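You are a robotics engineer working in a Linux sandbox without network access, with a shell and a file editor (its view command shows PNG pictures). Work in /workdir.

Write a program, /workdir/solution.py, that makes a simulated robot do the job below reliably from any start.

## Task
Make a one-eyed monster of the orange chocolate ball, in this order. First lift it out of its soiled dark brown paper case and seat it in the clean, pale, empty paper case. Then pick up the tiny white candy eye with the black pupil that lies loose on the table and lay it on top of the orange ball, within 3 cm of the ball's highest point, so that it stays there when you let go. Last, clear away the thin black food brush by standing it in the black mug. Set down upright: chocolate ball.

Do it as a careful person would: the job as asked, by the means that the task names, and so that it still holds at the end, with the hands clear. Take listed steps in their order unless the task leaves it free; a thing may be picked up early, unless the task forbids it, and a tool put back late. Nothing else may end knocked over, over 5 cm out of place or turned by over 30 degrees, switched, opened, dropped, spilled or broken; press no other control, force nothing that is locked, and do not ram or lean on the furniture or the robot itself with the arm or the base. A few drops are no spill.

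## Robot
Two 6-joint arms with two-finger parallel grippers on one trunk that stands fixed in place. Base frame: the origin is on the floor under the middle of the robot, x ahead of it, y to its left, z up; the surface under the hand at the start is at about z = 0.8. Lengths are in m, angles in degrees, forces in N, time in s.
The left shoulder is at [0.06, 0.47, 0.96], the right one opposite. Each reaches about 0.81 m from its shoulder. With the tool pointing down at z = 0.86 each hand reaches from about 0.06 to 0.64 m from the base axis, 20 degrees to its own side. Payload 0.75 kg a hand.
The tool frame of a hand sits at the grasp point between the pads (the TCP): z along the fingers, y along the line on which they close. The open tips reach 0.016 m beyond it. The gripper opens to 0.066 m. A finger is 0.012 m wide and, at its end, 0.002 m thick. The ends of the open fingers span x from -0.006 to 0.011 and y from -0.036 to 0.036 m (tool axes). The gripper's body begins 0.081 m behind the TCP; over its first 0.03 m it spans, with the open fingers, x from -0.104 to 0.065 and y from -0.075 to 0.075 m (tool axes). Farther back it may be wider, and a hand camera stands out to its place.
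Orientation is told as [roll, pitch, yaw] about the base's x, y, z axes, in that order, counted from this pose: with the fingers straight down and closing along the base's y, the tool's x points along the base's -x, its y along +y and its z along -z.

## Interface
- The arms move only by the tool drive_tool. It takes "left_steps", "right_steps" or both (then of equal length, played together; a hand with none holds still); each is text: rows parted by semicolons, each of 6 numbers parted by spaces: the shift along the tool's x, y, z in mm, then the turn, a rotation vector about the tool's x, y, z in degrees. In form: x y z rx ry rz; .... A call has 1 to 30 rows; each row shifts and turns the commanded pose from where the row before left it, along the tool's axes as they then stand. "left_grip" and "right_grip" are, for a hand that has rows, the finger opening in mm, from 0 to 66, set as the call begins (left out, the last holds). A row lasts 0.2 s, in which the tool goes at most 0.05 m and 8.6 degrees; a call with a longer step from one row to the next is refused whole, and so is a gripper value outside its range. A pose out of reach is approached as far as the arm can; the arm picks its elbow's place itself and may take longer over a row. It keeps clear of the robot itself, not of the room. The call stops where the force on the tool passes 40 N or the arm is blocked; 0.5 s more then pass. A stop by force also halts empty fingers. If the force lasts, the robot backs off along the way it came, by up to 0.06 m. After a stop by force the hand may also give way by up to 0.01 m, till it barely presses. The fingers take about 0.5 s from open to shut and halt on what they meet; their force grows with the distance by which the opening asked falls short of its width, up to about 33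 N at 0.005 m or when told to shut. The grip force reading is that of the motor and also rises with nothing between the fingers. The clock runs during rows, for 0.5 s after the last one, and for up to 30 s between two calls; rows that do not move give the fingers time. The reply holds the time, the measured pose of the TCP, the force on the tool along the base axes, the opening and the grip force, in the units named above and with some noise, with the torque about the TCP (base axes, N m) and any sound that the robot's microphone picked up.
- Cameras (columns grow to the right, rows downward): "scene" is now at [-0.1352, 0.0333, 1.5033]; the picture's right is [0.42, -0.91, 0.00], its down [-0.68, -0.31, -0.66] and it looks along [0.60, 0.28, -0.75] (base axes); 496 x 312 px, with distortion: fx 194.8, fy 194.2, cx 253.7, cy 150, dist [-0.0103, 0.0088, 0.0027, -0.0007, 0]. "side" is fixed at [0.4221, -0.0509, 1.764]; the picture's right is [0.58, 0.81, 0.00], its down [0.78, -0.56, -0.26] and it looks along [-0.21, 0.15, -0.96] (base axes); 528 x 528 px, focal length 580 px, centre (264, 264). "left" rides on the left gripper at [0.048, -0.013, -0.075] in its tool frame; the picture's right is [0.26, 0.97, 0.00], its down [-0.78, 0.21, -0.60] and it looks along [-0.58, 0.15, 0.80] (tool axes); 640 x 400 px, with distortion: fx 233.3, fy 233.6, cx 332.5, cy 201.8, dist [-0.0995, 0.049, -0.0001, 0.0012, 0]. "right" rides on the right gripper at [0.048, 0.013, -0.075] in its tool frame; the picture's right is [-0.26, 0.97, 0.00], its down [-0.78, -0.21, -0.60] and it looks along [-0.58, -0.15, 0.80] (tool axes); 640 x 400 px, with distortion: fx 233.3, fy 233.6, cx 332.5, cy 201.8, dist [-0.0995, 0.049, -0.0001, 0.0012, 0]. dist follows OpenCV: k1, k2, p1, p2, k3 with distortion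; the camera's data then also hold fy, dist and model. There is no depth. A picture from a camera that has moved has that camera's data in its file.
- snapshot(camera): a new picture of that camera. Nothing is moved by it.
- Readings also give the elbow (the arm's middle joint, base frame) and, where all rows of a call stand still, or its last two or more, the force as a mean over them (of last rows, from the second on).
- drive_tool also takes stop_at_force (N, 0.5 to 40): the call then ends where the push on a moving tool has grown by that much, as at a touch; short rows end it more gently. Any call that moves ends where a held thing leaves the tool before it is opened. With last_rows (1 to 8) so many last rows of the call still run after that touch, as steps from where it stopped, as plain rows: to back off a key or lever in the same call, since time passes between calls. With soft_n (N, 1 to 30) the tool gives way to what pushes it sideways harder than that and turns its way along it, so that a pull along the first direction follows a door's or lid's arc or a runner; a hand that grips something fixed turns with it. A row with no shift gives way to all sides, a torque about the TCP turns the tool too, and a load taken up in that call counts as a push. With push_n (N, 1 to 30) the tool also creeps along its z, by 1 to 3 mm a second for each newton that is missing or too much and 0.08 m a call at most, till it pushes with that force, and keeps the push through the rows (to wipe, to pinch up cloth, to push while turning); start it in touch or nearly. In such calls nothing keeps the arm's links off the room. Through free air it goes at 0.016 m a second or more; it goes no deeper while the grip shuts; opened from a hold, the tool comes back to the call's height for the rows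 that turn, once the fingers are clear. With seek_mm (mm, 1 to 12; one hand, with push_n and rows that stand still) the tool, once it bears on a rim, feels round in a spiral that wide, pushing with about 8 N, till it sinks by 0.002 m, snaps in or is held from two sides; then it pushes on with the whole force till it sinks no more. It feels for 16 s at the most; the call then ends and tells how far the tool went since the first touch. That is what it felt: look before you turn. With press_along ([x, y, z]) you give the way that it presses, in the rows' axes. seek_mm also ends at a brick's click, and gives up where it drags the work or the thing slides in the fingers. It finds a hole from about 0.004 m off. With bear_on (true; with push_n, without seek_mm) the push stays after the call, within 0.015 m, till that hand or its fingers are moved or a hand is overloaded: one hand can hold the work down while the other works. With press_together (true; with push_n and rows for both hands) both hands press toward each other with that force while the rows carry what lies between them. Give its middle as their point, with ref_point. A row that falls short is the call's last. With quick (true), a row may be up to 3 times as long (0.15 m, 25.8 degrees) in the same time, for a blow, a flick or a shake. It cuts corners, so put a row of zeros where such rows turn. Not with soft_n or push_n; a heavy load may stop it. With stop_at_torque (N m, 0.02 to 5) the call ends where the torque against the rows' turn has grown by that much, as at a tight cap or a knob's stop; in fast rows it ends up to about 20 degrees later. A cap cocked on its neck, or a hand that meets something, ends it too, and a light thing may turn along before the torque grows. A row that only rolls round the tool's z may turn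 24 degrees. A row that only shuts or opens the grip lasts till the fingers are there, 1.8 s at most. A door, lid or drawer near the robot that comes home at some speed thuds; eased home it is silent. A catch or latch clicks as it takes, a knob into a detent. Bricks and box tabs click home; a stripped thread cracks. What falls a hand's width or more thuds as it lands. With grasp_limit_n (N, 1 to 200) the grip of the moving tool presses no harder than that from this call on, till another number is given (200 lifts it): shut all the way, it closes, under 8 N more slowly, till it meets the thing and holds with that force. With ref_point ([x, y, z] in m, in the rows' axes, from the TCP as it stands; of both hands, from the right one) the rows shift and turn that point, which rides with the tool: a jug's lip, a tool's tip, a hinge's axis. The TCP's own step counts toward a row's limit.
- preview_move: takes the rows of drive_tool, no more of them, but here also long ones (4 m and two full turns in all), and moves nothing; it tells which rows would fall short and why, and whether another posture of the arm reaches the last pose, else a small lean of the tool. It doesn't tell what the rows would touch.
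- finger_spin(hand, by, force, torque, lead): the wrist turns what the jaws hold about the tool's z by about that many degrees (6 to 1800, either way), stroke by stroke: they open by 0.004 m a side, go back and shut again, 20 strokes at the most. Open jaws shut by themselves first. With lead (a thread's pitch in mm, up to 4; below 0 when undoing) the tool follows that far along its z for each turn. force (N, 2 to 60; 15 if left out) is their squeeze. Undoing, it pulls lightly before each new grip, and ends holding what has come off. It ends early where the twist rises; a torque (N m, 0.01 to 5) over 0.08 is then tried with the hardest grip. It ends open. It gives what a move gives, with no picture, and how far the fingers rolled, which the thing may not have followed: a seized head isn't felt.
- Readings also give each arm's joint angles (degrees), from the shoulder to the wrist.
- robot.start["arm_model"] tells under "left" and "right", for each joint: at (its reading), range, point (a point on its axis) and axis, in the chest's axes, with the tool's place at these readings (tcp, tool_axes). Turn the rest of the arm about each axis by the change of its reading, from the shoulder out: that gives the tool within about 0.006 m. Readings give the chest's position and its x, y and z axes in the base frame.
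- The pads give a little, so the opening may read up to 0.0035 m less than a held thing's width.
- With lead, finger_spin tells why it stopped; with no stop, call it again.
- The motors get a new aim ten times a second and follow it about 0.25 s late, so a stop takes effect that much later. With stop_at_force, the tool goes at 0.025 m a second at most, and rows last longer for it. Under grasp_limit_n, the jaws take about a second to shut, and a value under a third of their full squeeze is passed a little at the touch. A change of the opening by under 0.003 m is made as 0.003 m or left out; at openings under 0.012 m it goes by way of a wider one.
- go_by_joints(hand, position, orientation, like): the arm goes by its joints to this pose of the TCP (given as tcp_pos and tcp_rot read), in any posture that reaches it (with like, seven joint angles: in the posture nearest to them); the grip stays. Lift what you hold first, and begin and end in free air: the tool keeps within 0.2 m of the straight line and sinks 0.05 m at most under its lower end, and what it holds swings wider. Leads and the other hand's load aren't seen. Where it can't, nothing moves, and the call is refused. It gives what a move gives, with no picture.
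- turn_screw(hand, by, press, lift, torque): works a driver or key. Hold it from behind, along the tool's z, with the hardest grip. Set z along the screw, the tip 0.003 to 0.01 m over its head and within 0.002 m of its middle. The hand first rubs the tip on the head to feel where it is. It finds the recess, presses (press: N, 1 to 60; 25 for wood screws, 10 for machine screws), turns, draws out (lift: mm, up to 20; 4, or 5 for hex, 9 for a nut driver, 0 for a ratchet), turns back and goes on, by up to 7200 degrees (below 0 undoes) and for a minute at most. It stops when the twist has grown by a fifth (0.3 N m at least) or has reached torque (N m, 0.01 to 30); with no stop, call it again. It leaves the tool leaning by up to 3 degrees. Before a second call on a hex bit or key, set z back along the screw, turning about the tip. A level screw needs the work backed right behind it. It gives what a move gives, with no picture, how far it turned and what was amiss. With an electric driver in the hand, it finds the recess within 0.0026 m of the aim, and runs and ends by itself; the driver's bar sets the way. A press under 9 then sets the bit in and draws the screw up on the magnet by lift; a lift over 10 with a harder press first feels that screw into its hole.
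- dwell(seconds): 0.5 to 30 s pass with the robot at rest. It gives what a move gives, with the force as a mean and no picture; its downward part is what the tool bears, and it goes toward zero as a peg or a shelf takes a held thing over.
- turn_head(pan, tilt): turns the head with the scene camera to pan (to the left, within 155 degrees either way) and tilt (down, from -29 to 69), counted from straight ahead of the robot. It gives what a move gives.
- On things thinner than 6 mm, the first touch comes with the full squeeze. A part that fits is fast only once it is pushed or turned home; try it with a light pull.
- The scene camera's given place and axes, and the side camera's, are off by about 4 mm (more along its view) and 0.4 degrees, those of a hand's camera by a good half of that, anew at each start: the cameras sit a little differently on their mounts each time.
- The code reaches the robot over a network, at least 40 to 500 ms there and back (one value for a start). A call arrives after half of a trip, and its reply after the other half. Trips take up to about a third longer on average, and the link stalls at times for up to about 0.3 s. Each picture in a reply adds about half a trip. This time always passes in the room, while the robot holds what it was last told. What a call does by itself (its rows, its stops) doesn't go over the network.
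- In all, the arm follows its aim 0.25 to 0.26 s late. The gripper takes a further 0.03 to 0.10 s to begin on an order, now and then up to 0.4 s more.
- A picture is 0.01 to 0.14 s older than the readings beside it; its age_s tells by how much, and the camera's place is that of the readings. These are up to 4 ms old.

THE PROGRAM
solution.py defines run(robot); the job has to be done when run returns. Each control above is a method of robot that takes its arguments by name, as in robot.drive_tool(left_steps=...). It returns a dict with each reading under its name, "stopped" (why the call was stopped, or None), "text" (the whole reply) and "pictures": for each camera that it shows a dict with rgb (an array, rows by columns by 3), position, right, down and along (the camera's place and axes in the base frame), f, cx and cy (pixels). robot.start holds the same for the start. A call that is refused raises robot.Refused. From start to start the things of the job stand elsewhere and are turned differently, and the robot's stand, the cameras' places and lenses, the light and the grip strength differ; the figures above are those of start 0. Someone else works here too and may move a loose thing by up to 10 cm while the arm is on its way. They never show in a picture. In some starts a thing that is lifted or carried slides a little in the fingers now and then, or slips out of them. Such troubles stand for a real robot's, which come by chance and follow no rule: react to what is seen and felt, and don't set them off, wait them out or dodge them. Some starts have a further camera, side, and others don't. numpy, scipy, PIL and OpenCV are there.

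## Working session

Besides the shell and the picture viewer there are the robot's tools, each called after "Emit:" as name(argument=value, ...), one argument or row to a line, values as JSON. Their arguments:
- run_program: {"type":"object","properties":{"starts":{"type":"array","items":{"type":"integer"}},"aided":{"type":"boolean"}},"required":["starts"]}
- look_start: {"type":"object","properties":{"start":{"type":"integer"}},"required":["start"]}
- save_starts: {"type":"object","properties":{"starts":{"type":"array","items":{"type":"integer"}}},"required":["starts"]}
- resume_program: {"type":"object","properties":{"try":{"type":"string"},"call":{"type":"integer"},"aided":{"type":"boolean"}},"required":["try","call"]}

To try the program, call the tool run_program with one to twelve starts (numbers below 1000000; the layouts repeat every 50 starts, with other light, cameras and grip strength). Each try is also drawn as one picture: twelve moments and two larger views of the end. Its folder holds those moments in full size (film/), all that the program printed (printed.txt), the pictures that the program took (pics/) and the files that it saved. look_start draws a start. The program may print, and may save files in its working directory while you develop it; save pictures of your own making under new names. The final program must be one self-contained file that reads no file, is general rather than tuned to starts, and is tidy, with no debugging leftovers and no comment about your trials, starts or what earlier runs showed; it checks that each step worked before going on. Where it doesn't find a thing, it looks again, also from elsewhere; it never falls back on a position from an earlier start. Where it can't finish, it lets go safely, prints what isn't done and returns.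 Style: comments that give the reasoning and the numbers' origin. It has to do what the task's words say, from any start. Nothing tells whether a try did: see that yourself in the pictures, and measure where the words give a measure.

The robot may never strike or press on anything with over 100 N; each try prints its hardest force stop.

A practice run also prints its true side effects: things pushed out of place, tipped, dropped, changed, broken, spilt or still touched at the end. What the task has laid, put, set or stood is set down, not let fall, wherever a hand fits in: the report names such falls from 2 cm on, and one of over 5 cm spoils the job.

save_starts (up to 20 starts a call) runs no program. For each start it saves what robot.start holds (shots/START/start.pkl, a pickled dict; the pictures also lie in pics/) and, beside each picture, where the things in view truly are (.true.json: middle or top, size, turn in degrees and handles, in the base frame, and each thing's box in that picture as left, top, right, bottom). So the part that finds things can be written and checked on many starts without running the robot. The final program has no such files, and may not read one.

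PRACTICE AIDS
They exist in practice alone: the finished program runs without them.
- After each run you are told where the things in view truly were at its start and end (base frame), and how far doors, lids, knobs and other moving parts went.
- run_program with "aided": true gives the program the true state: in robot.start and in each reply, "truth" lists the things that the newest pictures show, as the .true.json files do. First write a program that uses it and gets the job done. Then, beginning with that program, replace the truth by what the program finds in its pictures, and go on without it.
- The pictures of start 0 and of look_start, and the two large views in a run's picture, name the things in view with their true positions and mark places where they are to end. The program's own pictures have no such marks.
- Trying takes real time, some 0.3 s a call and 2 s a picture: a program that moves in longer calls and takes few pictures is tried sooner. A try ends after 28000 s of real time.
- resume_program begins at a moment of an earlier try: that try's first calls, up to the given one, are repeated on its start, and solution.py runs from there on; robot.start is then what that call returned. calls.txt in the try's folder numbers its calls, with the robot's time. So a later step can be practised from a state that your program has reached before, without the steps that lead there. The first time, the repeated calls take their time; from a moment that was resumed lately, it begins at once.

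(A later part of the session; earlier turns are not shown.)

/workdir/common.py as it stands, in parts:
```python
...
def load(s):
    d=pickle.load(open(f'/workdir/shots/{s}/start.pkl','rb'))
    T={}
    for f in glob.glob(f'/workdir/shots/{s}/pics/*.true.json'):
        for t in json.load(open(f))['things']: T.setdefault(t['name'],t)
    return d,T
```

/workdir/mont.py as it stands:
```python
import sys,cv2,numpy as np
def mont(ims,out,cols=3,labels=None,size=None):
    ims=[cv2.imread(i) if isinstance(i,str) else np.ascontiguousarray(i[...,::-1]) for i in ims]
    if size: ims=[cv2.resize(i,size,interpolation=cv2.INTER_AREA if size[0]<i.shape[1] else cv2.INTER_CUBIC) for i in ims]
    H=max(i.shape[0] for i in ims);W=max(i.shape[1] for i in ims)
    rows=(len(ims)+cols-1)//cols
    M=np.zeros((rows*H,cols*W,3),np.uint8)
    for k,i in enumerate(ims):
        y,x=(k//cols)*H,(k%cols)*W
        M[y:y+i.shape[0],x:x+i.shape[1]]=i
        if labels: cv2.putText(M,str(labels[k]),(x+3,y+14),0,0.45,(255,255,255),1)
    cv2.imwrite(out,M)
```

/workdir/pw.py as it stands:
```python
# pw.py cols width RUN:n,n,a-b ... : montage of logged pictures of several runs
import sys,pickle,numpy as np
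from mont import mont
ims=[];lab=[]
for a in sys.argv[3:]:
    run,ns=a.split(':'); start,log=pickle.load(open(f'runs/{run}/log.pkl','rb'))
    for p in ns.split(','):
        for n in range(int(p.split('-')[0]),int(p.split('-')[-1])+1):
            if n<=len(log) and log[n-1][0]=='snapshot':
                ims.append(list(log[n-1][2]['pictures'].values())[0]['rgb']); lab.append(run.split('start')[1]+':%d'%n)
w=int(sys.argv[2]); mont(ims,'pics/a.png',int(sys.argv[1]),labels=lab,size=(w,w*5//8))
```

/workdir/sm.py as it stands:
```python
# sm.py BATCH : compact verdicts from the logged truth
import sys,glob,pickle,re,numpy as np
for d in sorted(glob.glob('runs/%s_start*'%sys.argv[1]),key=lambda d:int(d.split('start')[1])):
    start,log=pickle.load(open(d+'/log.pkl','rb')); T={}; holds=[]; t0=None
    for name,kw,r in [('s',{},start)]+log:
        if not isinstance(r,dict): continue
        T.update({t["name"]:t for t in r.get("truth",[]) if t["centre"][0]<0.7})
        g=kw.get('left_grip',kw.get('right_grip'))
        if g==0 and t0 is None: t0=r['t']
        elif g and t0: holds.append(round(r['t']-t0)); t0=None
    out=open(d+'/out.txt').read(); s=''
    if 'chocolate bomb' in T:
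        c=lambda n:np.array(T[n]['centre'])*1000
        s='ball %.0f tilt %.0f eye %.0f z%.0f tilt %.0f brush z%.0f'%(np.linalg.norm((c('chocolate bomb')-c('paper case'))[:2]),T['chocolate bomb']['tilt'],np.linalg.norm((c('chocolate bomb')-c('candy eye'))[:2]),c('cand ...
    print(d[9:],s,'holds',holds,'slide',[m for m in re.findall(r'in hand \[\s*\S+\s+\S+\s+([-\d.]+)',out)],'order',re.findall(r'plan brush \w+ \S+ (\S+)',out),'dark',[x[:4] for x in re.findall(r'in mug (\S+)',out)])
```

Emit:
run_program(
  starts=[23,24,25,26,27,28,29,30,31,32,33,34],
  aided=true,
)

```text
start 23: the program ran to its end; ended at 573 s after 283 calls; force stops 0; side effects: none; picture: runs/022_start23/film.png
truly, at the start (base frame, m): chocolate bomb middle [0.48, -0.04, 0.833], turned -90.0 degrees; paper case middle [0.49, 0.082, 0.814], turned 10.0 degrees; food brush middle [0.364, 0.17, 0.803], turned -17.0 degrees; mug middle [0.445, 0.294, 0.847], turned 96.0 degrees; soiled paper case middle [0.48, -0.04, 0.814], turned -90.0 degrees; left eye of the bomb middle [0.705, 0.11, 0.866], turned -79.0 degrees
truly, at the end (base frame, m): chocolate bomb middle [0.512, 0.079, 0.833], turned -88.0 degrees; paper case middle [0.51, 0.081, 0.814], turned 3.0 degrees; food brush middle [0.364, 0.17, 0.803], turned -17.0 degrees; mug middle [0.445, 0.294, 0.847], turned 96.0 degrees; round piping nozzle middle [0.572, -0.344, 0.814], turned -4.0 degrees; round-tip piping bag middle [0.569, -0.438, 0.82]; grass piping nozzle middle [0.651, -0.344, 0.814], turned -177.0 degrees; grass-tip piping bag middle [0.652, -0.438, 0.821]; left table drawer middle [0.521, 0.42, 0.683], slid to 0.0 (shut 0.0, open 0.36); soiled paper case middle [0.48, -0.04, 0.814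], turned -90.0 degrees; candle remote middle [0.63, 0.62, 0.807], turned -90.0 degrees
truly, parts that move: left table drawer slides from 0 (shut) to 360 (open) mm: 0 at the start, 0 to 0 on the way, 0 at the end; right table drawer slides from 0 (shut) to 360 (open) mm: 0 at the start, 0 to 0 on the way, 0 at the end; remote off button slides from 0 (shut) to 2 (open) mm: -0 at the start, -0 to -0 on the way, -0 at the end; remote on button slides from 0 (shut) to 2 (open) mm: -0 at the start, -0 to -0 on the way, -0 at the end; string lights switch slides from -12 (shut) to 0 (open) mm: -0 at the start, -0 to -0 on the way, -0 at the end
 98 Trouble: the left arm was stopped: stopped in row 15 (left hand): the held thing left the tool; the commanded pose is now the measured one
279 Giving up: the eye is nowhere to be seen
282 Not done: laying the eye on the ball; standing the brush in the mug

start 24: the program ran to its end; ended at 191 s after 89 calls; force stops 0; side effects: bomb tipped; picture: runs/022_start24/film.png
truly, at the start (base frame, m): chocolate bomb middle [0.43, -0.04, 0.833], turned -90.0 degrees; paper case middle [0.413, 0.13, 0.814], turned 15.0 degrees; candy eye middle [0.313, 0.015, 0.802], turned 116.0 degrees; food brush middle [0.284, 0.166, 0.803], turned 117.0 degrees; mug middle [0.396, 0.358, 0.847], turned 56.0 degrees; soiled paper case middle [0.43, -0.04, 0.814], turned -90.0 degrees
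truly, at the end (base frame, m): chocolate bomb middle [0.43, -0.021, 0.833], turned -84.0 degrees; paper case middle [0.413, 0.13, 0.814], turned 15.0 degrees; candy eye middle [0.313, 0.015, 0.802], turned 116.0 degrees; food brush middle [0.284, 0.166, 0.803], turned 117.0 degrees; mug middle [0.396, 0.358, 0.847], turned 56.0 degrees; round piping nozzle middle [0.522, -0.344, 0.814], turned -4.0 degrees; round-tip piping bag middle [0.519, -0.438, 0.82]; grass piping nozzle middle [0.601, -0.344, 0.814], turned -177.0 degrees; grass-tip piping bag middle [0.602, -0.438, 0.821]; candle remote middle [0.58, 0.62, 0.807], turned -90.0 degrees; left table drawer middle [0.471, 0.42, 0.683], slid to 0.0 (shut 0.0, open 0.36); right table drawer middle [0.471, -0.22, 0.683], slid to 0.0 (shut 0.0, open 0.36); soiled paper case middle [0.431, -0.018, 0.814], turned -92.0 degrees
truly, parts that move: right table drawer slides from 0 (shut) to 360 (open) mm: 0 at the start, 0 to 0 on the way, 0 at the end; left table drawer slides from 0 (shut) to 360 (open) mm: 0 at the start, 0 to 0 on the way, 0 at the end; remote on button slides from 0 (shut) to 2 (open) mm: -0 at the start, -0 to -0 on the way, -0 at the end
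the ball to its place
 68 Trouble: neither hand can take the ball to its place
 70 Trouble: neither hand can take the ball to its place
 72 Trouble: neither hand can take the ball to its place
 74 Trouble: neither hand can take the ball to its place
 76 Trouble: neither hand can take the ball to its place
 78 Trouble: neither hand can take the ball to its place
 80 Trouble: neither hand can take the ball to its place
 82 Trouble: neither hand can take the ball to its place
 84 Trouble: neither hand can take the ball to its place
 86 Trouble: neither hand can take the ball to its place
 88 Not done: seating the ball in the clean case; laying the eye on the ball; standing the brush in the mug

start 25: the program ran to its end; ended at 250 s after 136 calls; force stops 0; side effects: none; picture: runs/022_start25/film.png
truly, at the start (base frame, m): chocolate bomb middle [0.43, -0.09, 0.833], turned -90.0 degrees; paper case middle [0.413, 0.068, 0.814], turned 81.0 degrees; candy eye middle [0.33, -0.141, 0.802], turned -111.0 degrees; food brush middle [0.293, 0.223, 0.803], turned -96.0 degrees; mug middle [0.387, 0.298, 0.847], turned 99.0 degrees; soiled paper case middle [0.43, -0.09, 0.814], turned -90.0 degrees
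truly, at the end (base frame, m): chocolate bomb middle [0.41, 0.07, 0.833], turned -79.0 degrees; paper case middle [0.411, 0.069, 0.814], turned 80.0 degrees; candy eye middle [0.411, 0.069, 0.867], turned -83.0 degrees; food brush middle [0.39, 0.292, 0.869], turned 80.0 degrees; mug middle [0.387, 0.298, 0.847], turned 99.0 degrees; round piping nozzle middle [0.522, -0.394, 0.814], turned -4.0 degrees; round-tip piping bag middle [0.519, -0.488, 0.82]; soiled paper case middle [0.43, -0.09, 0.814], turned -90.0 degrees; grass piping nozzle middle [0.601, -0.394, 0.814], turned -177.0 degrees; candle remote middle [0.58, 0.57, 0.807], turned -90.0 degrees; grass-tip piping bag middle [0.602, -0.488, 0.821]; right table drawer middle [0.471, -0.27, 0.683], slid to 0.0 (shut 0.0, open 0.36); left table drawer middle [0.471, 0.37, 0.683], slid to 0.0 (shut 0.0, open 0.36); sponge middle [0.545, 0.72, 0.816]
truly, parts that move: right table drawer slides from 0 (shut) to 360 (open) mm: 0 at the start, 0 to 0 on the way, 0 at the end; left table drawer slides from 0 (shut) to 360 (open) mm: 0 at the start, 0 to 0 on the way, 0 at the end; remote off button slides from 0 (shut) to 2 (open) mm: -0 at the start, -0 to -0 on the way, -0 at the end; remote on button slides from 0 (shut) to 2 (open) mm: -0 at the start, -0 to -0 on the way, -0 at the end; string lights switch slides from -12 (shut) to 0 (open) mm: -0 at the start, -0 to -0 on the way, -0 at the end
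135 All done.

start 26: the program ran to its end; ended at 236 s after 149 calls; force stops 0; side effects: none; picture: runs/022_start26/film.png
truly, at the start (base frame, m): chocolate bomb middle [0.48, -0.04, 0.833], turned -90.0 degrees; paper case middle [0.448, 0.141, 0.814], turned -66.0 degrees; candy eye middle [0.495, 0.036, 0.802], turned -11.0 degrees; food brush middle [0.354, 0.094, 0.803], turned 85.0 degrees; mug middle [0.454, 0.277, 0.847], turned 108.0 degrees; soiled paper case middle [0.48, -0.04, 0.814], turned -90.0 degrees
truly, at the end (base frame, m): chocolate bomb middle [0.447, 0.14, 0.833], turned -50.0 degrees; paper case middle [0.448, 0.14, 0.814], turned -67.0 degrees; candy eye middle [0.447, 0.14, 0.867], turned 3.0 degrees; food brush middle [0.478, 0.253, 0.874], turned 162.0 degrees; mug middle [0.454, 0.277, 0.847], turned 109.0 degrees; round piping nozzle middle [0.572, -0.344, 0.814], turned -4.0 degrees; round-tip piping bag middle [0.569, -0.438, 0.82]; grass piping nozzle middle [0.651, -0.344, 0.814], turned -177.0 degrees; grass-tip piping bag middle [0.652, -0.438, 0.821]; soiled paper case middle [0.48, -0.04, 0.814], turned -90.0 degrees; left table drawer middle [0.521, 0.42, 0.683], slid to 0.0 (shut 0.0, open 0.36)
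truly, parts that move: left table drawer slides from 0 (shut) to 360 (open) mm: 0 at the start, 0 to 0 on the way, 0 at the end; right table drawer slides from 0 (shut) to 360 (open) mm: 0 at the start, 0 to 0 on the way, 0 at the end; remote off button slides from 0 (shut) to 2 (open) mm: -0 at the start, -0 to -0 on the way, -0 at the end; remote on button slides from 0 (shut) to 2 (open) mm: -0 at the start, -0 to -0 on the way, -0 at the end
148 All done.

start 27: the program ran to its end; ended at 241 s after 142 calls; force stops 0; side effects: none; picture: runs/022_start27/film.png
truly, at the start (base frame, m): chocolate bomb middle [0.48, -0.14, 0.833], turned -90.0 degrees; paper case middle [0.48, 0.0, 0.814], turned -90.0 degrees; candy eye middle [0.358, -0.151, 0.802], turned 40.0 degrees; food brush middle [0.393, 0.047, 0.803], turned 66.0 degrees; mug middle [0.469, 0.219, 0.847], turned -139.0 degrees; round-tip piping bag middle [0.569, -0.538, 0.82]; soiled paper case middle [0.48, -0.14, 0.814], turned -90.0 degrees; teaspoon middle [0.63, -0.72, 0.807], turned 0.0 degrees
truly, at the end (base frame, m): chocolate bomb middle [0.482, -0.003, 0.833], turned -80.0 degrees; paper case middle [0.482, -0.001, 0.814], turned -90.0 degrees; candy eye middle [0.482, -0.004, 0.867], turned 60.0 degrees; food brush middle [0.49, 0.249, 0.874], turned -118.0 degrees; mug middle [0.469, 0.219, 0.847], turned -139.0 degrees; soiled paper case middle [0.48, -0.14, 0.814], turned -90.0 degrees; round piping nozzle middle [0.572, -0.444, 0.814], turned -4.0 degrees; round-tip piping bag middle [0.569, -0.538, 0.82]; candle remote middle [0.63, 0.52, 0.807], turned -90.0 degrees; sponge middle [0.595, 0.67, 0.816]; grass piping nozzle middle [0.651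, -0.444, 0.814], turned -177.0 degrees; right table drawer middle [0.521, -0.32, 0.683], slid to 0.0 (shut 0.0, open 0.36)
truly, parts that move: right table drawer slides from 0 (shut) to 360 (open) mm: 0 at the start, 0 to 0 on the way, 0 at the end; remote off button slides from 0 (shut) to 2 (open) mm: -0 at the start, -0 to -0 on the way, -0 at the end; left table drawer slides from 0 (shut) to 360 (open) mm: 0 at the start, 0 to 0 on the way, 0 at the end; dial turns from 0 (shut) to 355 (open) degrees: 0 at the start, 0 to 0 on the way, 0 at the end; remote on button slides from 0 (shut) to 2 (open) mm: -0 at the start, -0 to -0 on the way, -0 at the end; string lights switch slides from -12 (shut) to 0 (open) mm: -0 at the start, -0 to -0 on the way, -0 at the end
141 All done.

start 28: the program ran to its end; ended at 433 s after 206 calls; force stops 0; side effects: none; picture: runs/022_start28/film.png
truly, at the start (base frame, m): chocolate bomb middle [0.48, -0.09, 0.833], turned -90.0 degrees; paper case middle [0.481, 0.066, 0.814], turned -135.0 degrees; food brush middle [0.35, 0.113, 0.803], turned -90.0 degrees; mug middle [0.42, 0.216, 0.847], turned 76.0 degrees; soiled paper case middle [0.48, -0.09, 0.814], turned -90.0 degrees
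truly, at the end (base frame, m): chocolate bomb middle [0.481, 0.067, 0.833], turned -61.0 degrees; paper case middle [0.48, 0.065, 0.814], turned -135.0 degrees; candy eye middle [0.475, 0.068, 0.867], turned -101.0 degrees; food brush middle [0.424, 0.189, 0.869], turned -50.0 degrees; mug middle [0.42, 0.216, 0.847], turned 76.0 degrees; round piping nozzle middle [0.572, -0.394, 0.814], turned -4.0 degrees; round-tip piping bag middle [0.569, -0.488, 0.82]; soiled paper case middle [0.48, -0.09, 0.814], turned -91.0 degrees; grass piping nozzle middle [0.651, -0.394, 0.814], turned -177.0 degrees; candle remote middle [0.63, 0.57, 0.807], turned -90.0 degrees; right table drawer middle [0.521, -0.27, 0.683], slid to 0.0 (shut 0.0, open 0.36)
truly, parts that move: right table drawer slides from 0 (shut) to 360 (open) mm: 0 at the start, 0 to 0 on the way, 0 at the end; left table drawer slides from 0 (shut) to 360 (open) mm: 0 at the start, 0 to 0 on the way, 0 at the end; remote off button slides from 0 (shut) to 2 (open) mm: -0 at the start, -0 to -0 on the way, -0 at the end; remote on button slides from 0 (shut) to 2 (open) mm: -0 at the start, -0 to -0 on the way, -0 at the end; string lights switch slides from -12 (shut) to 0 (open) mm: -0 at the start, -0 to -0 on the way, -0 at the end
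 48 Trouble: the ball isn't between the fingers
132 Trouble: the left arm finds no free way
161 Trouble: the left arm finds no free way
205 All done.

start 29: the program ran to its end; ended at 333 s after 175 calls; force stops 0; side effects: none; picture: runs/022_start29/film.png
truly, at the start (base frame, m): chocolate bomb middle [0.48, -0.09, 0.833], turned -90.0 degrees; paper case middle [0.453, 0.008, 0.814], turned 88.0 degrees; candy eye middle [0.475, 0.103, 0.802], turned 55.0 degrees; food brush middle [0.328, 0.147, 0.803], turned 99.0 degrees; mug middle [0.435, 0.228, 0.847], turned 8.0 degrees; soiled paper case middle [0.48, -0.09, 0.814], turned -90.0 degrees
truly, at the end (base frame, m): chocolate bomb middle [0.454, 0.008, 0.833], turned -82.0 degrees; paper case middle [0.453, 0.008, 0.814], turned 87.0 degrees; candy eye middle [0.455, 0.009, 0.867], turned -21.0 degrees; food brush middle [0.425, 0.247, 0.876], turned -113.0 degrees; mug middle [0.435, 0.228, 0.847], turned 8.0 degrees; round piping nozzle middle [0.572, -0.394, 0.814], turned -4.0 degrees; round-tip piping bag middle [0.569, -0.488, 0.82]; soiled paper case middle [0.48, -0.09, 0.814], turned -90.0 degrees; candle remote middle [0.63, 0.57, 0.807], turned -90.0 degrees; grass piping nozzle middle [0.651, -0.394, 0.814], turned -177.0 degrees; left table drawer middle [0.521, 0.37, 0.683], slid to 0.0 (shut 0.0, open 0.36); grass-tip piping bag middle [0.652, -0.488, 0.821]; right table drawer middle [0.521, -0.27, 0.683], slid to 0.0 (shut 0.0, open 0.36)
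truly, parts that move: right table drawer slides from 0 (shut) to 360 (open) mm: 0 at the start, 0 to 0 on the way, 0 at the end; left table drawer slides from 0 (shut) to 360 (open) mm: 0 at the start, 0 to 0 on the way, 0 at the end; remote off button slides from 0 (shut) to 2 (open) mm: -0 at the start, -0 to -0 on the way, -0 at the end; remote on button slides from 0 (shut) to 2 (open) mm: -0 at the start, -0 to -0 on the way, -0 at the end; string lights switch slides from -12 (shut) to 0 (open) mm: -0 at the start, -0 to -0 on the way, -0 at the end
 96 Trouble: the left arm was stopped: stopped in row 3 (left hand): the held thing left the tool; the commanded pose is now the measured one
174 All done.

start 30: the program ran to its end; ended at 283 s after 159 calls; force stops 0; side effects: none; picture: runs/022_start30/film.png
truly, at the start (base frame, m): chocolate bomb middle [0.43, -0.09, 0.833], turned -90.0 degrees; paper case middle [0.401, 0.09, 0.814], turned -148.0 degrees; candy eye middle [0.284, -0.066, 0.802], turned 5.0 degrees; food brush middle [0.277, 0.038, 0.803], turned -56.0 degrees; mug middle [0.304, 0.211, 0.847], turned 168.0 degrees; soiled paper case middle [0.43, -0.09, 0.814], turned -90.0 degrees; round piping nozzle middle [0.522, -0.394, 0.814], turned -4.0 degrees; short flameless candle middle [0.698, -0.188, 0.875], turned -50.0 degrees; right table drawer middle [0.471, -0.27, 0.683], slid to 0.0 (shut 0.0, open 0.36)
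truly, at the end (base frame, m): chocolate bomb middle [0.404, 0.09, 0.833], turned -78.0 degrees; paper case middle [0.402, 0.09, 0.814], turned -149.0 degrees; candy eye middle [0.407, 0.089, 0.867], turned 22.0 degrees; food brush middle [0.331, 0.226, 0.875], turned -117.0 degrees; mug middle [0.304, 0.211, 0.847], turned 168.0 degrees; round piping nozzle middle [0.522, -0.394, 0.814], turned -4.0 degrees; round-tip piping bag middle [0.519, -0.488, 0.82]; soiled paper case middle [0.43, -0.09, 0.814], turned -90.0 degrees; candle remote middle [0.58, 0.57, 0.807], turned -90.0 degrees; grass piping nozzle middle [0.601, -0.394, 0.814], turned -177.0 degrees; grass-tip piping bag middle [0.602, -0.488, 0.821]; left table drawer middle [0.471, 0.37, 0.683], slid to 0.0 (shut 0.0, open 0.36); right table drawer middle [0.471, -0.27, 0.683], slid to 0.0 (shut 0.0, open 0.36); sponge middle [0.545, 0.72, 0.816]
truly, parts that move: right table drawer slides from 0 (shut) to 360 (open) mm: 0 at the start, 0 to 0 on the way, 0 at the end; remote off button slides from 0 (shut) to 2 (open) mm: -0 at the start, -0 to -0 on the way, -0 at the end; remote on button slides from 0 (shut) to 2 (open) mm: -0 at the start, -0 to -0 on the way, -0 at the end; left table drawer slides from 0 (shut) to 360 (open) mm: 0 at the start, 0 to 0 on the way, 0 at the end; string lights switch slides from -12 (shut) to 0 (open) mm: -0 at the start, -0 to -0 on the way, -0 at the end
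158 All done.

start 31: the program ran to its end; ended at 465 s after 272 calls; force stops 0; side effects: none; picture: runs/022_start31/film.png
truly, at the start (base frame, m): chocolate bomb middle [0.43, -0.14, 0.833], turned -90.0 degrees; paper case middle [0.408, 0.101, 0.814], turned 28.0 degrees; candy eye middle [0.461, -0.073, 0.802], turned 107.0 degrees; food brush middle [0.315, 0.003, 0.803], turned 177.0 degrees; mug middle [0.392, 0.231, 0.847], turned -177.0 degrees; soiled paper case middle [0.43, -0.14, 0.814], turned -90.0 degrees
truly, at the end (base frame, m): chocolate bomb middle [0.411, 0.1, 0.833], turned -53.0 degrees; paper case middle [0.408, 0.101, 0.814], turned 28.0 degrees; candy eye middle [0.479, -0.121, 0.802], turned 77.0 degrees; food brush middle [0.315, 0.003, 0.803], turned 177.0 degrees; mug middle [0.392, 0.231, 0.847], turned -177.0 degrees; round piping nozzle middle [0.522, -0.444, 0.814], turned -4.0 degrees; soiled paper case middle [0.43, -0.14, 0.814], turned -90.0 degrees; round-tip piping bag middle [0.519, -0.538, 0.82]; candle remote middle [0.58, 0.52, 0.807], turned -90.0 degrees; grass piping nozzle middle [0.601, -0.444, 0.814], turned -177.0 degrees; sponge middle [0.545, 0.67, 0.816]; right table drawer middle [0.471, -0.32, 0.683], slid to 0.0 (shut 0.0, open 0.36); grass-tip piping bag middle [0.602, -0.538, 0.821]; left table drawer middle [0.471, 0.32, 0.683], slid to 0.0 (shut 0.0, open 0.36)
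truly, parts that move: right table drawer slides from 0 (shut) to 360 (open) mm: 0 at the start, 0 to 0 on the way, 0 at the end; left table drawer slides from 0 (shut) to 360 (open) mm: 0 at the start, 0 to 0 on the way, 0 at the end; remote off button slides from 0 (shut) to 2 (open) mm: -0 at the start, -0 to -0 on the way, -0 at the end; dial turns from 0 (shut) to 355 (open) degrees: 0 at the start, 0 to 0 on the way, 0 at the end; remote on button slides from 0 (shut) to 2 (open) mm: -0 at the start, -0 to -0 on the way, -0 at the end; string lights switch slides from -12 (shut) to 0 (open) mm: -0 at the start, -0 to -0 on the way, -0 at the end
 the eye isn't where it was
243 Trouble: the eye isn't where it was
250 Trouble: neither hand can take the eye to its place
253 Trouble: neither hand can take the eye to its place
255 Trouble: neither hand can take the eye to its place
257 Trouble: neither hand can take the eye to its place
259 Trouble: neither hand can take the eye to its place
261 Trouble: neither hand can take the eye to its place
263 Trouble: neither hand can take the eye to its place
265 Trouble: neither hand can take the eye to its place
267 Trouble: neither hand can take the eye to its place
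269 Trouble: neither hand can take the eye to its place
271 Not done: laying the eye on the ball; standing the brush in the mug

start 32: the program ran to its end; ended at 226 s after 126 calls; force stops 0; side effects: none; picture: runs/022_start32/film.png
truly, at the start (base frame, m): chocolate bomb middle [0.43, -0.09, 0.833], turned -90.0 degrees; paper case middle [0.406, 0.058, 0.814], turned 107.0 degrees; candy eye middle [0.282, -0.023, 0.802], turned 103.0 degrees; food brush middle [0.324, 0.165, 0.803], turned 161.0 degrees; mug middle [0.414, 0.301, 0.847], turned -78.0 degrees; soiled paper case middle [0.43, -0.09, 0.814], turned -90.0 degrees; left eye of the bomb middle [0.655, 0.06, 0.866], turned -79.0 degrees
truly, at the end (base frame, m): chocolate bomb middle [0.406, 0.06, 0.833], turned -79.0 degrees; paper case middle [0.405, 0.058, 0.814], turned 107.0 degrees; candy eye middle [0.403, 0.067, 0.866], turned 122.0 degrees; food brush middle [0.426, 0.307, 0.874], turned 142.0 degrees; mug middle [0.414, 0.302, 0.847], turned -78.0 degrees; round piping nozzle middle [0.522, -0.394, 0.814], turned -4.0 degrees; round-tip piping bag middle [0.519, -0.488, 0.82]; soiled paper case middle [0.43, -0.09, 0.814], turned -90.0 degrees; grass piping nozzle middle [0.601, -0.394, 0.814], turned -177.0 degrees; candle remote middle [0.58, 0.57, 0.807], turned -90.0 degrees; grass-tip piping bag middle [0.602, -0.488, 0.821]; right table drawer middle [0.471, -0.27, 0.683], slid to 0.0 (shut 0.0, open 0.36); left table drawer middle [0.471, 0.37, 0.683], slid to 0.0 (shut 0.0, open 0.36); sponge middle [0.545, 0.72, 0.816]
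truly, parts that move: right table drawer slides from 0 (shut) to 360 (open) mm: 0 at the start, 0 to 0 on the way, 0 at the end; left table drawer slides from 0 (shut) to 360 (open) mm: 0 at the start, 0 to 0 on the way, 0 at the end; remote off button slides from 0 (shut) to 2 (open) mm: -0 at the start, -0 to -0 on the way, -0 at the end; remote on button slides from 0 (shut) to 2 (open) mm: -0 at the start, -0 to -0 on the way, -0 at the end; string lights switch slides from -12 (shut) to 0 (open) mm: -0 at the start, -0 to -0 on the way, -0 at the end
125 All done.

start 33: the program ran to its end; ended at 280 s after 147 calls; force stops 0; side effects: none; picture: runs/022_start33/film.png
truly, at the start (base frame, m): chocolate bomb middle [0.43, -0.14, 0.833], turned -90.0 degrees; paper case middle [0.407, 0.055, 0.814], turned 8.0 degrees; candy eye middle [0.274, -0.011, 0.802], turned 66.0 degrees; food brush middle [0.266, 0.122, 0.803], turned -54.0 degrees; mug middle [0.411, 0.281, 0.847], turned 104.0 degrees; soiled paper case middle [0.43, -0.14, 0.814], turned -90.0 degrees; skeleton hand ornament middle [0.648, 0.168, 0.821], turned -90.0 degrees; left eye of the bomb middle [0.655, 0.01, 0.866], turned -79.0 degrees; right eye of the bomb middle [0.663, -0.007, 0.866], turned -116.0 degrees
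truly, at the end (base frame, m): chocolate bomb middle [0.405, 0.056, 0.833], turned -75.0 degrees; paper case middle [0.406, 0.055, 0.814], turned 8.0 degrees; candy eye middle [0.406, 0.054, 0.867], turned 81.0 degrees; food brush middle [0.419, 0.285, 0.875], turned -106.0 degrees; mug middle [0.411, 0.281, 0.847], turned 104.0 degrees; round piping nozzle middle [0.522, -0.444, 0.814], turned -4.0 degrees; soiled paper case middle [0.43, -0.14, 0.814], turned -90.0 degrees; round-tip piping bag middle [0.519, -0.538, 0.82]; candle remote middle [0.58, 0.52, 0.807], turned -90.0 degrees; grass piping nozzle middle [0.601, -0.444, 0.814], turned -177.0 degrees; sponge middle [0.545, 0.67, 0.816]; right table drawer middle [0.471, -0.32, 0.683], slid to 0.0 (shut 0.0, open 0.36); grass-tip piping bag middle [0.602, -0.538, 0.821]; left table drawer middle [0.471, 0.32, 0.683], slid to 0.0 (shut 0.0, open 0.36)
truly, parts that move: right table drawer slides from 0 (shut) to 360 (open) mm: 0 at the start, 0 to 0 on the way, 0 at the end; left table drawer slides from 0 (shut) to 360 (open) mm: 0 at the start, 0 to 0 on the way, 0 at the end; remote off button slides from 0 (shut) to 2 (open) mm: -0 at the start, -0 to -0 on the way, -0 at the end; remote on button slides from 0 (shut) to 2 (open) mm: -0 at the start, -0 to -0 on the way, -0 at the end; dial turns from 0 (shut) to 355 (open) degrees: 0 at the start, 0 to 0 on the way, 0 at the end; string lights switch slides from -12 (shut) to 0 (open) mm: -0 at the start, -0 to -0 on the way, -0 at the end
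104 Trouble: the mug isn't where it was
146 All done.

start 34: the program ran to its end; ended at 260 s after 136 calls; force stops 0; side effects: none; picture: runs/022_start34/film.png
truly, at the start (base frame, m): chocolate bomb middle [0.48, -0.14, 0.833], turned -90.0 degrees; paper case middle [0.452, 0.015, 0.814], turned 24.0 degrees; candy eye middle [0.389, -0.142, 0.802], turned 66.0 degrees; food brush middle [0.306, 0.055, 0.803], turned -89.0 degrees; mug middle [0.412, 0.246, 0.847], turned 127.0 degrees; soiled paper case middle [0.48, -0.14, 0.814], turned -90.0 degrees
truly, at the end (base frame, m): chocolate bomb middle [0.454, 0.019, 0.833], turned -76.0 degrees; paper case middle [0.452, 0.016, 0.814], turned 26.0 degrees; candy eye middle [0.453, 0.016, 0.867], turned 72.0 degrees; food brush middle [0.428, 0.253, 0.875], turned -111.0 degrees; mug middle [0.412, 0.246, 0.847], turned 127.0 degrees; soiled paper case middle [0.48, -0.14, 0.814], turned -90.0 degrees; round piping nozzle middle [0.572, -0.444, 0.814], turned -4.0 degrees; round-tip piping bag middle [0.569, -0.538, 0.82]; candle remote middle [0.63, 0.52, 0.807], turned -90.0 degrees; sponge middle [0.595, 0.67, 0.816]; right table drawer middle [0.521, -0.32, 0.683], slid to 0.0 (shut 0.0, open 0.36); grass piping nozzle middle [0.651, -0.444, 0.814], turned -177.0 degrees
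truly, parts that move: right table drawer slides from 0 (shut) to 360 (open) mm: 0 at the start, 0 to 0 on the way, 0 at the end; remote off button slides from 0 (shut) to 2 (open) mm: -0 at the start, -0 to -0 on the way, -0 at the end; left table drawer slides from 0 (shut) to 360 (open) mm: 0 at the start, 0 to 0 on the way, 0 at the end; dial turns from 0 (shut) to 355 (open) degrees: 0 at the start, 0 to 0 on the way, 0 at the end; remote on button slides from 0 (shut) to 2 (open) mm: -0 at the start, -0 to -0 on the way, -0 at the end; string lights switch slides from -12 (shut) to 0 (open) mm: -0 at the start, -0 to -0 on the way, -0 at the end
135 All done.
```

```bash
cd /workdir && python -W ignore sm.py 022; grep -v "# touch\|mug contrast\|sight mug" runs/022_start24/out.txt | sed 's/array//g' | cut -c1-140 | sed -n '8,32p'; python -W ignore pw.py 3 440 022_start24:41-66
```

```text
start23 ball 3 tilt 0 eye 25 z806 tilt 63 brush z803 holds [16, 8, 28, 8] slide ['-6.75', '-6.51', '-6.72'] order [] dark []
start24 ball 152 tilt 42 eye 122 z802 tilt 0 brush z803 holds [9] slide ['-6.73'] order [] dark []
start25 ball 1 tilt 0 eye 1 z867 tilt 3 brush z869 holds [14, 10, 22] slide ['-5.44', '-4.97', '-5.72'] order ['-1'] dark ['0.42']
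start26 ball 1 tilt 0 eye 0 z867 tilt 0 brush z874 holds [16, 8, 20] slide ['-6.71', '-6.58', '-6.52'] order ['1'] dark ['0.72']
start27 ball 2 tilt 0 eye 1 z867 tilt 1 brush z874 holds [16, 8, 24] slide ['-6.52', '-6.41', '-6.51'] order ['1'] dark ['0.59']
start28 ball 2 tilt 0 eye 6 z867 tilt 10 brush z869 holds [16, 19, 9, 18, 13, 22] slide ['-6.37', '-6.03', '-6.31'] order ['-1', '-1', '-1'] dark ['0.51']
start29 ball 1 tilt 0 eye 1 z867 tilt 3 brush z876 holds [18, 6, 10, 28] slide ['-5.9', '-5.93', '-6.03'] order ['1'] dark ['0.40']
start30 ball 2 tilt 0 eye 3 z867 tilt 6 brush z875 holds [18, 7, 8, 24] slide ['-6.09', '-5.62', '-6.32'] order ['1'] dark ['0.37']
start31 ball 3 tilt 0 eye 231 z802 tilt 0 brush z803 holds [18, 16, 6, 6, 2, 2, 2] slide ['-6.79', '-2.47', '-2.56'] order [] dark []
start32 ball 2 tilt 0 eye 8 z866 tilt 13 brush z874 holds [14, 7, 18] slide ['-6.33', '-6.47', '-6.51'] order ['1'] dark ['0.71']
start33 ball 1 tilt 0 eye 2 z867 tilt 3 brush z875 holds [16, 10, 29] slide ['-6.32', '-6.03', '-6.19'] order ['1', '1'] dark ['0.49']
start34 ball 4 tilt 0 eye 3 z867 tilt 5 brush z875 holds [17, 8, 24] slide ['-6.4', '-5.81', '-6.57'] order ['1'] dark ['0.51']
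 34 # plan ball left 25.0 0.7382006122008506
 36 # sight clean case [([-0.96, -0.49,  0.  ])]
 39 # sight ball [([-0.66, -0.19,  0.31]), ([-0.67, -0.19,  0.31]), ([-0.66, -0.19,  0.31])]
 42 # sight ball [([-0.24, -0.12,  1.36]), ([-0.24, -0.12,  1.36]), ([-0.24, -0.13,  1.35])]
 44 # miss [ 1.53 -0.59  0.19]
 47 # grip ball 0.0621 14.5
 48 # in hand [ 1.59  0.1  -6.73] 0.0621 14.5
 49 Trouble: the left arm was stopped: stopped in row 8 (left hand): the held thing left the tool; the commanded pose is now the measured on
 57 # search ball 0.8333333333333334 [429.44 -16.62 833.93]
 57 # plan ball right 10.0 -9.10471975511966
 57 Trouble: neither hand can take the ball to its place
 60 # plan ball right 10.0 -9.10471975511966
 60 Trouble: neither hand can take the ball to its place
 62 # plan ball right 10.0 -9.10471975511966
 62 Trouble: neither hand can take the ball to its place
 64 # plan ball right 10.0 -9.10471975511966
 64 Trouble: neither hand can take the ball to its place
 66 # plan ball right 10.0 -9.10471975511966
 66 Trouble: neither hand can take the ball to its place
 68 # plan ball right 10.0 -9.10471975511966
 68 Trouble: neither hand can take the ball to its place
 70 # plan ball right 10.0 -9.10471975511966
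 70 Trouble: neither hand can take the ball to its place
 72 # plan ball right 10.0 -9.10471975511966
 72 Trouble: neither hand can take the ball to its place
```

View /workdir/pics/a.png

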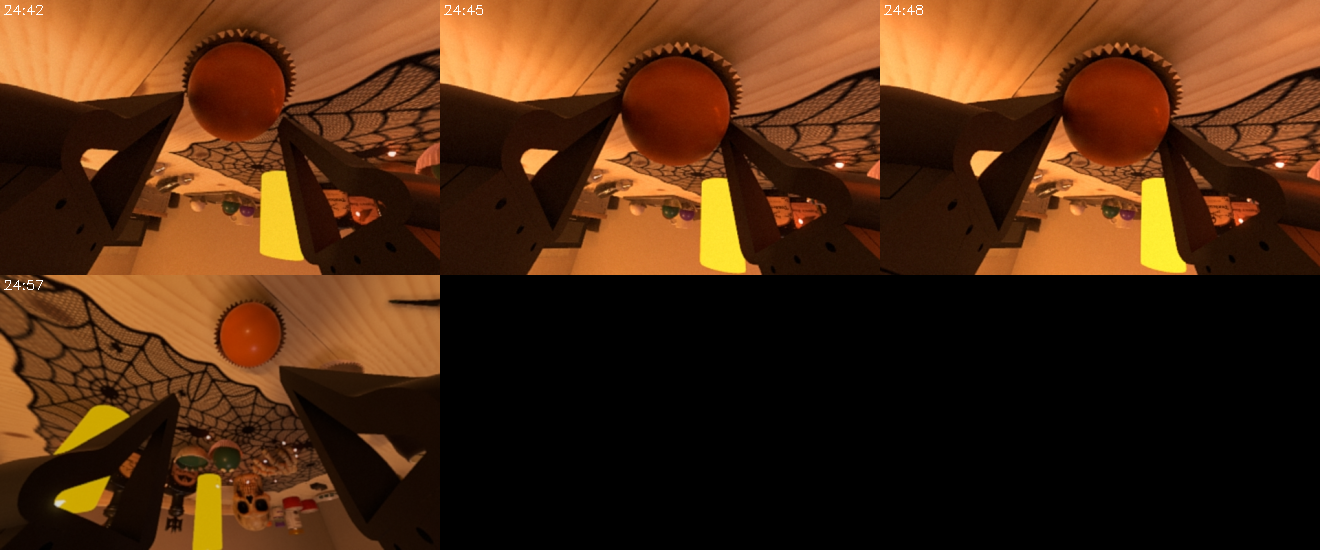

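```bash
cd /workdir && cat > t60.py <<'EOF'
import pickle,sys,numpy as np
for a in sys.argv[1:]:
    d,ab=a.split(':'); a,b=map(int,ab.split('-'))
    start,log=pickle.load(open('runs/'+d+'/log.pkl','rb'))
    for n in range(a,b+1):
        name,kw,r=log[n-1]
        if not isinstance(r,dict) or 'right_opening' not in r: continue
        s='left' if 'left_steps' in kw else 'right'
        T={t['name']:t for t in r.get('truth',[]) if t['centre'][0]<0.6}
        f=lambda k:(np.round(1000*np.array(T[k]['centre'])).astype(int).tolist(),T[k]['tilt']) if k in T else ''
        print(d[9:],n,'t%.1f'%r['t'],'rows',kw.get(s+'_steps','').count(';')+1,kw.get(s+'_grip',''),r[s+'_opening'],r[s+'_finger_force'],np.round(1000*np.array(r[s+'_tcp_pos'])).astype(int).tolist(),'B',*f('chocolate bomb'),'E',*f('candy eye'),(r['stopped'] or '')[11:60])
EOF
python t60.py 022_start24:46-52 022_start31:46-54 022_start23:96-100; grep -n "rows\|Trouble" runs/022_start31/out.txt | cut -c1-120 | head -8; python -W ignore ev.py 022_start31 0 200 | sed 's/[0-9]* eye on ball[^|]*| //g'
```

```text
24 46 t115.0 rows 4 0 0.0621 14.7 [425, -47, 844] B [430, -40, 833] 1 E [313, 15, 802] 0 
24 47 t116.2 rows 2  0.0621 14.5 [425, -47, 844] B [430, -40, 833] 1 E [313, 15, 802] 0 
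24 49 t120.0 rows 17  0.009 0.0 [431, 3, 880] B [430, -21, 833] 42 E [313, 15, 802] 0 row 8 (left hand): the held thing left the tool; 
24 50 t121.5 rows 3  0.0 16.0 [431, 3, 880] B [430, -21, 833] 42 E [313, 15, 802] 0 
24 51 t123.6 rows 4 66 0.0654 0.0 [431, 3, 880] B [430, -21, 833] 42 E [313, 15, 802] 0 
24 52 t126.8 rows 11  0.0654 0.1 [433, 2, 941] B [430, -21, 833] 42 E [313, 15, 802] 0 
31 46 t96.6 rows 8  0.0657 0.1 [429, -138, 843] B [430, -140, 833] 0 E [461, -73, 802] 0 
31 48 t98.4 rows 4 0 0.0621 14.8 [430, -138, 843] B [430, -140, 833] 0 E [461, -73, 802] 0 
31 49 t99.3 rows 2  0.0621 14.2 [430, -138, 843] B [430, -140, 833] 0 E [461, -73, 802] 0 
31 51 t103.8 rows 19  0.0621 14.5 [404, 98, 881] B [405, 99, 868] 0 E [461, -73, 802] 0 
31 53 t105.7 rows 6  0.0621 14.6 [410, 103, 865] B [412, 103, 852] 1 E [461, -73, 802] 0 
31 54 t107.1 rows 4  0.0621 14.8 [409, 98, 858] B [410, 98, 845] 0 E [461, -73, 802] 0 
23 96 t160.8 rows 4 0 0.0087 7.6 [400, -108, 822] B [492, 80, 833] 0 E [401, -110, 802] 0 
23 97 t161.8 rows 2  0.0087 7.3 [400, -108, 822] B [492, 80, 833] 0 E [401, -110, 802] 0 
23 98 t165.6 rows 18  0.0 3.9 [462, 64, 896] B [492, 80, 833] 0 E [469, 55, 802] 180 row 15 (left hand): the held thing left the tool;
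23 99 t166.7 rows 3  0.0 3.5 [462, 64, 896] B [492, 80, 833] 0 E [469, 55, 802] 180 
23 100 t168.3 rows 4 24 0.0239 0.0 [462, 64, 896] B [492, 80, 833] 0 E [469, 55, 802] 180 
38: 84 Trouble: the left arm was stopped: stopped in row 4 (left hand): the held thing left the tool; the commanded pose
53:111 Trouble: the left arm was stopped: stopped in row 4 (left hand): the held thing left the tool; the commanded pose
68:139 Trouble: the left arm was stopped: stopped in row 5 (left hand): the held thing left the tool; the commanded pose
85:174 Trouble: the eye isn't where it was
100:202 Trouble: the eye isn't where it was
123:243 Trouble: the eye isn't where it was
126:250 Trouble: neither hand can take the eye to its place
128:253 Trouble: neither hand can take the eye to its place
65 plan eye left 29 0.47 | 73 sight eye [[-0.16 -1.69 -0. ]] | 76 sight eye [[-0.56 0.17 -0. ]] | 83 eye miss [-0.61 -0.29 0.35] 799 [0.44 0.43] | 84 EYE [466, -82, 802, 0] d[191, 68] | 84 Trouble: the left arm was stopped: stopped in row 4 left hand: the hel | 88 plan eye left 29 0.43 | 96 sight eye [[ 5.84 -8.92 0. ]] | 99 sight eye [[-0.14 0.17 -0. ]] | 108 eye miss [-0.64 -0.1 0.37] 799 [0.51 0.47] | 110 grip eye 0.00 8.1 | 111 EYE [471, -86, 802, 0] d[197, 67] | 111 Trouble: the left arm was stopped: stopped in row 4 left hand: the hel | 119 search eye [0.43 [470 -82 804 ]] | 119 plan eye left 35 0.29 | 127 sight eye [[ 0.15 -1.4 0. ]] | 131 sight eye [[-0.04 -0.18 -0. ]] | 136 eye miss [ 0.02 1.1 -0.01] 799 [0.52 0.58] | 138 grip eye 0.00 13 | 139 EYE [463, -85, 802, 0] d[193, 64] | 139 Trouble: the left arm was stopped: stopped in row 5 left hand: the hel | 147 search eye [0.27 [461 -81 804 ]] | 149 plan eye left 45 0.26 | 157 sight eye [[ 0.05 -0.17 -0. ]] | 163 sight eye [[-0.39 -0.37 -0.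 ]] | 171 eye miss [ 0.98 0.67 -0.98] 799 [0.53 0.58] | 172 EYE [461, -91, 802, 0] d[199, 57] | 172 grip eye 0.0 13 | 174 Trouble: the eye isn't where it was | 179 search eye [0.33 [459 -88 804 ]] | 179 plan eye left 45 -0.09 | 187 sight eye [[ 0.98 -0.42 0. ]] | 192 sight eye [[ 0.11 0.5 -0. ]] | 199 eye miss [-0.38 -0.86 0.38] 799 [0.42 0.54] | 200 EYE [460, -97, 802, 0] d[204, 52] | 200 grip eye 0.0 19
```

```bash
cd /workdir && cat > t61.py <<'EOF'
import glob,pickle,re,numpy as np
for d in sorted(glob.glob('runs/01[2-9]_start*')+glob.glob('runs/02[2-9]_start*'),key=lambda d:(int(d.split('start')[1]),d)):
    try: out=open(d+'/out.txt').read(); start,log=pickle.load(open(d+'/log.pkl','rb'))
    except Exception: continue
    v=[np.array(m.split(),float) for m in re.findall(r'in hand \[([^\]]+)\]',out)]
    ev=[]
    for a,b in zip(v,v[1:]):
        if np.linalg.norm(b-a)>1.5: ev.append('ball slid %s'%(b-a).round(0))
    held=None
    G={int(m[0]):m[1] for m in re.findall(r'(\d+) # grip (\w+)',out)}
    for n,(name,kw,r) in enumerate(log,1):
        if n-1 in G: held=G[n-1]; t0=log[n-2][2]['t']
        if isinstance(r,dict) and 'left the tool' in (r.get('stopped') or '') and held and 'left_grip' not in kw and 'right_grip' not in kw: ev.append('%s out %.1fs'%(held,r['t']-t0))
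    if ev: print(d[5:],ev,'grips',''.join(g[:2] for g in G.values()))
EOF
python -W ignore t61.py
```

```text
019_start2 ['eye out 2.6s'] grips baeyeyeyey
012_start3 ['ball slid [-2. -0. -0.]', 'ball slid [3. 0. 6.]', 'ball out 8.9s'] grips babaeybrbrbrbrbrbrbrbr
015_start3 ['ball slid [3. 0. 7.]', 'eye out 3.9s', 'eye out 15.7s'] grips baeyey
018_start3 ['ball slid [1. 0. 2.]'] grips baeybr
013_start4 ['eye out 2.0s'] grips baeyeyeybr
012_start8 ['ball slid [ 1. -0.  4.]'] grips baeybrbr
016_start13 ['ball slid [3. 0. 5.]', 'eye out 3.2s'] grips baey
018_start13 ['ball slid [3. 0. 4.]'] grips baeybr
016_start15 ['eye out 2.2s'] grips baey
017_start15 ['eye out 3.0s'] grips baey
018_start15 ['ball slid [ 2. -0.  5.]'] grips baeybr
016_start19 ['ball slid [ 1. -0.  3.]', 'eye out 4.0s'] grips babaey
017_start19 ['ball slid [2. 0. 3.]', 'ball slid [-2.  0. -4.]', 'eye out 3.6s'] grips babaey
018_start19 ['eye out 4.6s'] grips baey
022_start23 ['eye out 3.8s'] grips baeyey
022_start24 ['ball out 3.8s'] grips ba
022_start29 ['eye out 1.8s'] grips baeyeybr
022_start31 ['ball slid [3. 0. 4.]', 'eye out 1.9s', 'eye out 2.2s'] grips baeyeyeyeyey
```

```bash
cd /workdir && sed -n 1,75p src/f3_case.py; sed -n 40,74p src/f1_ball.py; python t60.py 012_start3:54-70 | cut -d'B' -f2 | cut -d'E' -f1 | uniq | head
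```

```text
# ---------------------------------------------------------------- finding the clean case and the mug

def fit_circle(view, middle, radius, edges):
    """Fit a level circle to the places where edges(profiles) finds it along outward lines.

    Returns the middle, the share of the circle that shows, and the share that also fits.
    """
    out = circle(120)
    radii = radius + np.arange(-0.009, 0.0091, 0.00025)
    for _ in range(2):
        points = middle + out[:, None] * radii[:, None]
        shown = view.shows(points[:, ::18]).all(1)
        index, clear = edges(view.sample(view.rgb, points))
        found = (middle + out * (radii[0] + 0.00025 * index)[:, None])[shown & clear]
        if len(found) < 15:
            return middle, shown.mean(), 0.0

        def misses(xy):
            return 1000 * (np.linalg.norm(found[:, :2] - xy, axis=1) - radius)

        middle = np.r_[least_squares(misses, middle[:2], loss="cauchy", x_scale=0.001).x, middle[2]]
    return middle, shown.mean(), np.sum(np.abs(misses(middle[:2])) < 2) / len(out)


def case_edges(profiles):
    """Going outward, the paper's shaded inside gives way to something at least a seventh lighter."""
    # The mean over five lines, two pleats, evens out the teeth of the rim.
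    light = uniform_filter1d(profiles @ [0.0, 1.0, 1.5] + 10, 5, axis=0, mode="wrap")
    rise = np.log(light[:, 24:] / light[:, :-24])
    return half_way(light[..., None], rise.argmax(1), 24), rise.max(1) > 0.14


def find_cases(view, zone=ZONE):
    """Pale paper cases as (share of the rim that fits, middle of the rim), the clearest first."""
    step = 0.0015
    grid = level_grid(np.add(zone, [-0.05, 0.05, -0.05, 0.05]), CASE_Z, step)
    plan, valid = view.plan(np.log(view.rgb @ np.float32([0, 1, 1.5]) + 10), grid)
    slope = np.stack(np.gradient(blur(plan, 1.2, valid)), -1)
    # Faint and strong edges get the same vote, for the circles that they run round.
    slope *= (valid / (np.linalg.norm(slope, axis=-1) + 0.03))[..., None]
    kernel = ring(CASE_R / step)
    outward = np.indices(kernel.shape) - len(kernel) // 2
    votes = sum(cv2.filter2D(slope[..., k], -1, outward[k] * kernel / (kernel.sum() * CASE_R / step))
                for k in (0, 1))
    cases = []
    for r, c in peaks(votes * in_zone(grid, zone).astype(np.float32), 0.12, 12)[:6]:
        middle, shown, fitting = fit_circle(view, grid[r, c], CASE_R, case_edges)
        if fitting < max(0.25, 0.6 * shown):
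            continue
        inside = view.seen(view.rgb, middle + np.vstack([0.02 * circle(60), 0.03 * circle(60)]))
        outside = view.seen(view.rgb, middle + 0.048 * circle(60))
        # The paper keeps about 0.45 of the table's green and 0.35 of its blue. The soiled case
        # and the mug are far darker, the ball has no blue, and the lace is full of threads.
        red, green, blue = np.median(inside, 0) / np.percentile(outside, 70, 0)
        if 0.27 < green < 0.7 and 0.17 < blue < 0.9 * red and view.threads(middle, 0.025) < 0.07:
            cases.append((fitting, middle))
    return sorted(cases, key=lambda case: -case[0])


def find_pleats(view, middle):
    """A case within 10 mm of middle, by the rhythm of its rim: (how well it keeps it, middle).

    This needs a close view, but only a third of the rim: the rest may be behind the ball.
    """
    middles = level_grid(np.repeat(middle[:2], 2) + [-0.01, 0.01, -0.01, 0.01], CASE_Z, 0.0007)
    beat = np.tile([1, 1j, -1, -1j], PLEATS)
    total = 0
    for radius in (CASE_R - 0.0015, CASE_R):
        points = middles[:, :, None] + radius * circle(4 * PLEATS)
        # Two pleats at a time give a phase; faint and strong ones get the same vote.
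        phase = uniform_filter1d(np.log(view.sample(view.grey, points)) * beat, 8, mode="wrap")
        shown = uniform_filter1d(1.0 * view.shows(points), 8, mode="wrap") > 0.99
        total = total + np.mean(shown * phase / (np.abs(phase) + 0.015), -1) / 2
    peak = np.unravel_index(np.abs(total).argmax(), total.shape)
    return abs(total[peak]) / max(shown[peak].mean(), 0.35), middles[peak]
def ball_guesses(view):
    """Ways from the camera to where balls would fill the widest orange patches.

    A brown thing behind the ball may merge with it, so a narrower range of hues is tried too.
    """
    for share in (0.47, 0.37):
        mask = (orange(blur(view.rgb, 0.7), share) * view.free).astype(np.uint8)
        outlines = cv2.findContours(cv2.morphologyEx(mask, cv2.MORPH_OPEN, disc(2)), cv2.RETR_EXTERNAL,
                                    cv2.CHAIN_APPROX_NONE)[0]
        for outline in sorted(outlines, key=cv2.contourArea)[-3:]:
            patch = cv2.fillPoly(np.zeros_like(mask), [outline], 1)     # with its highlights
            if patch.sum() > 80:
                rays = view.rays(np.argwhere(patch)[::3, ::-1])
                axis = unit(rays.mean(0))
                # A disc's radius is the root of twice its mean squared distance from the middle.
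                size = np.sqrt(2 * np.mean(np.arccos(np.clip(rays @ axis, -1, 1)) ** 2))
                yield axis * BALL_R / np.sin(size)


def find_balls(view, zone=ZONE):
    """Orange balls on the table as (share of the outline that fits, middle), the clearest first."""
    balls = []
    guesses = [np.array([np.mean(zone[:2]), np.mean(zone[2:]), BALL_Z]) - view.place]
    for guess in guesses + list(ball_guesses(view)):
        way, share = fit_ball(view, guess)
        middle, far = view.place + way, np.linalg.norm(way)
        # The size tells the distance to a tenth; from afar the known height tells it better.
        if share > 0.35 and abs(middle[2] - BALL_Z) < 0.1 * far:
            if far > 0.22:
                middle = view.place + way * (BALL_Z - view.place[2]) / way[2]
            if in_zone(middle, zone):
                balls.append((share, middle))
    return sorted(balls, key=lambda ball: -ball[0])


 [473, -128, 832] 41 
```

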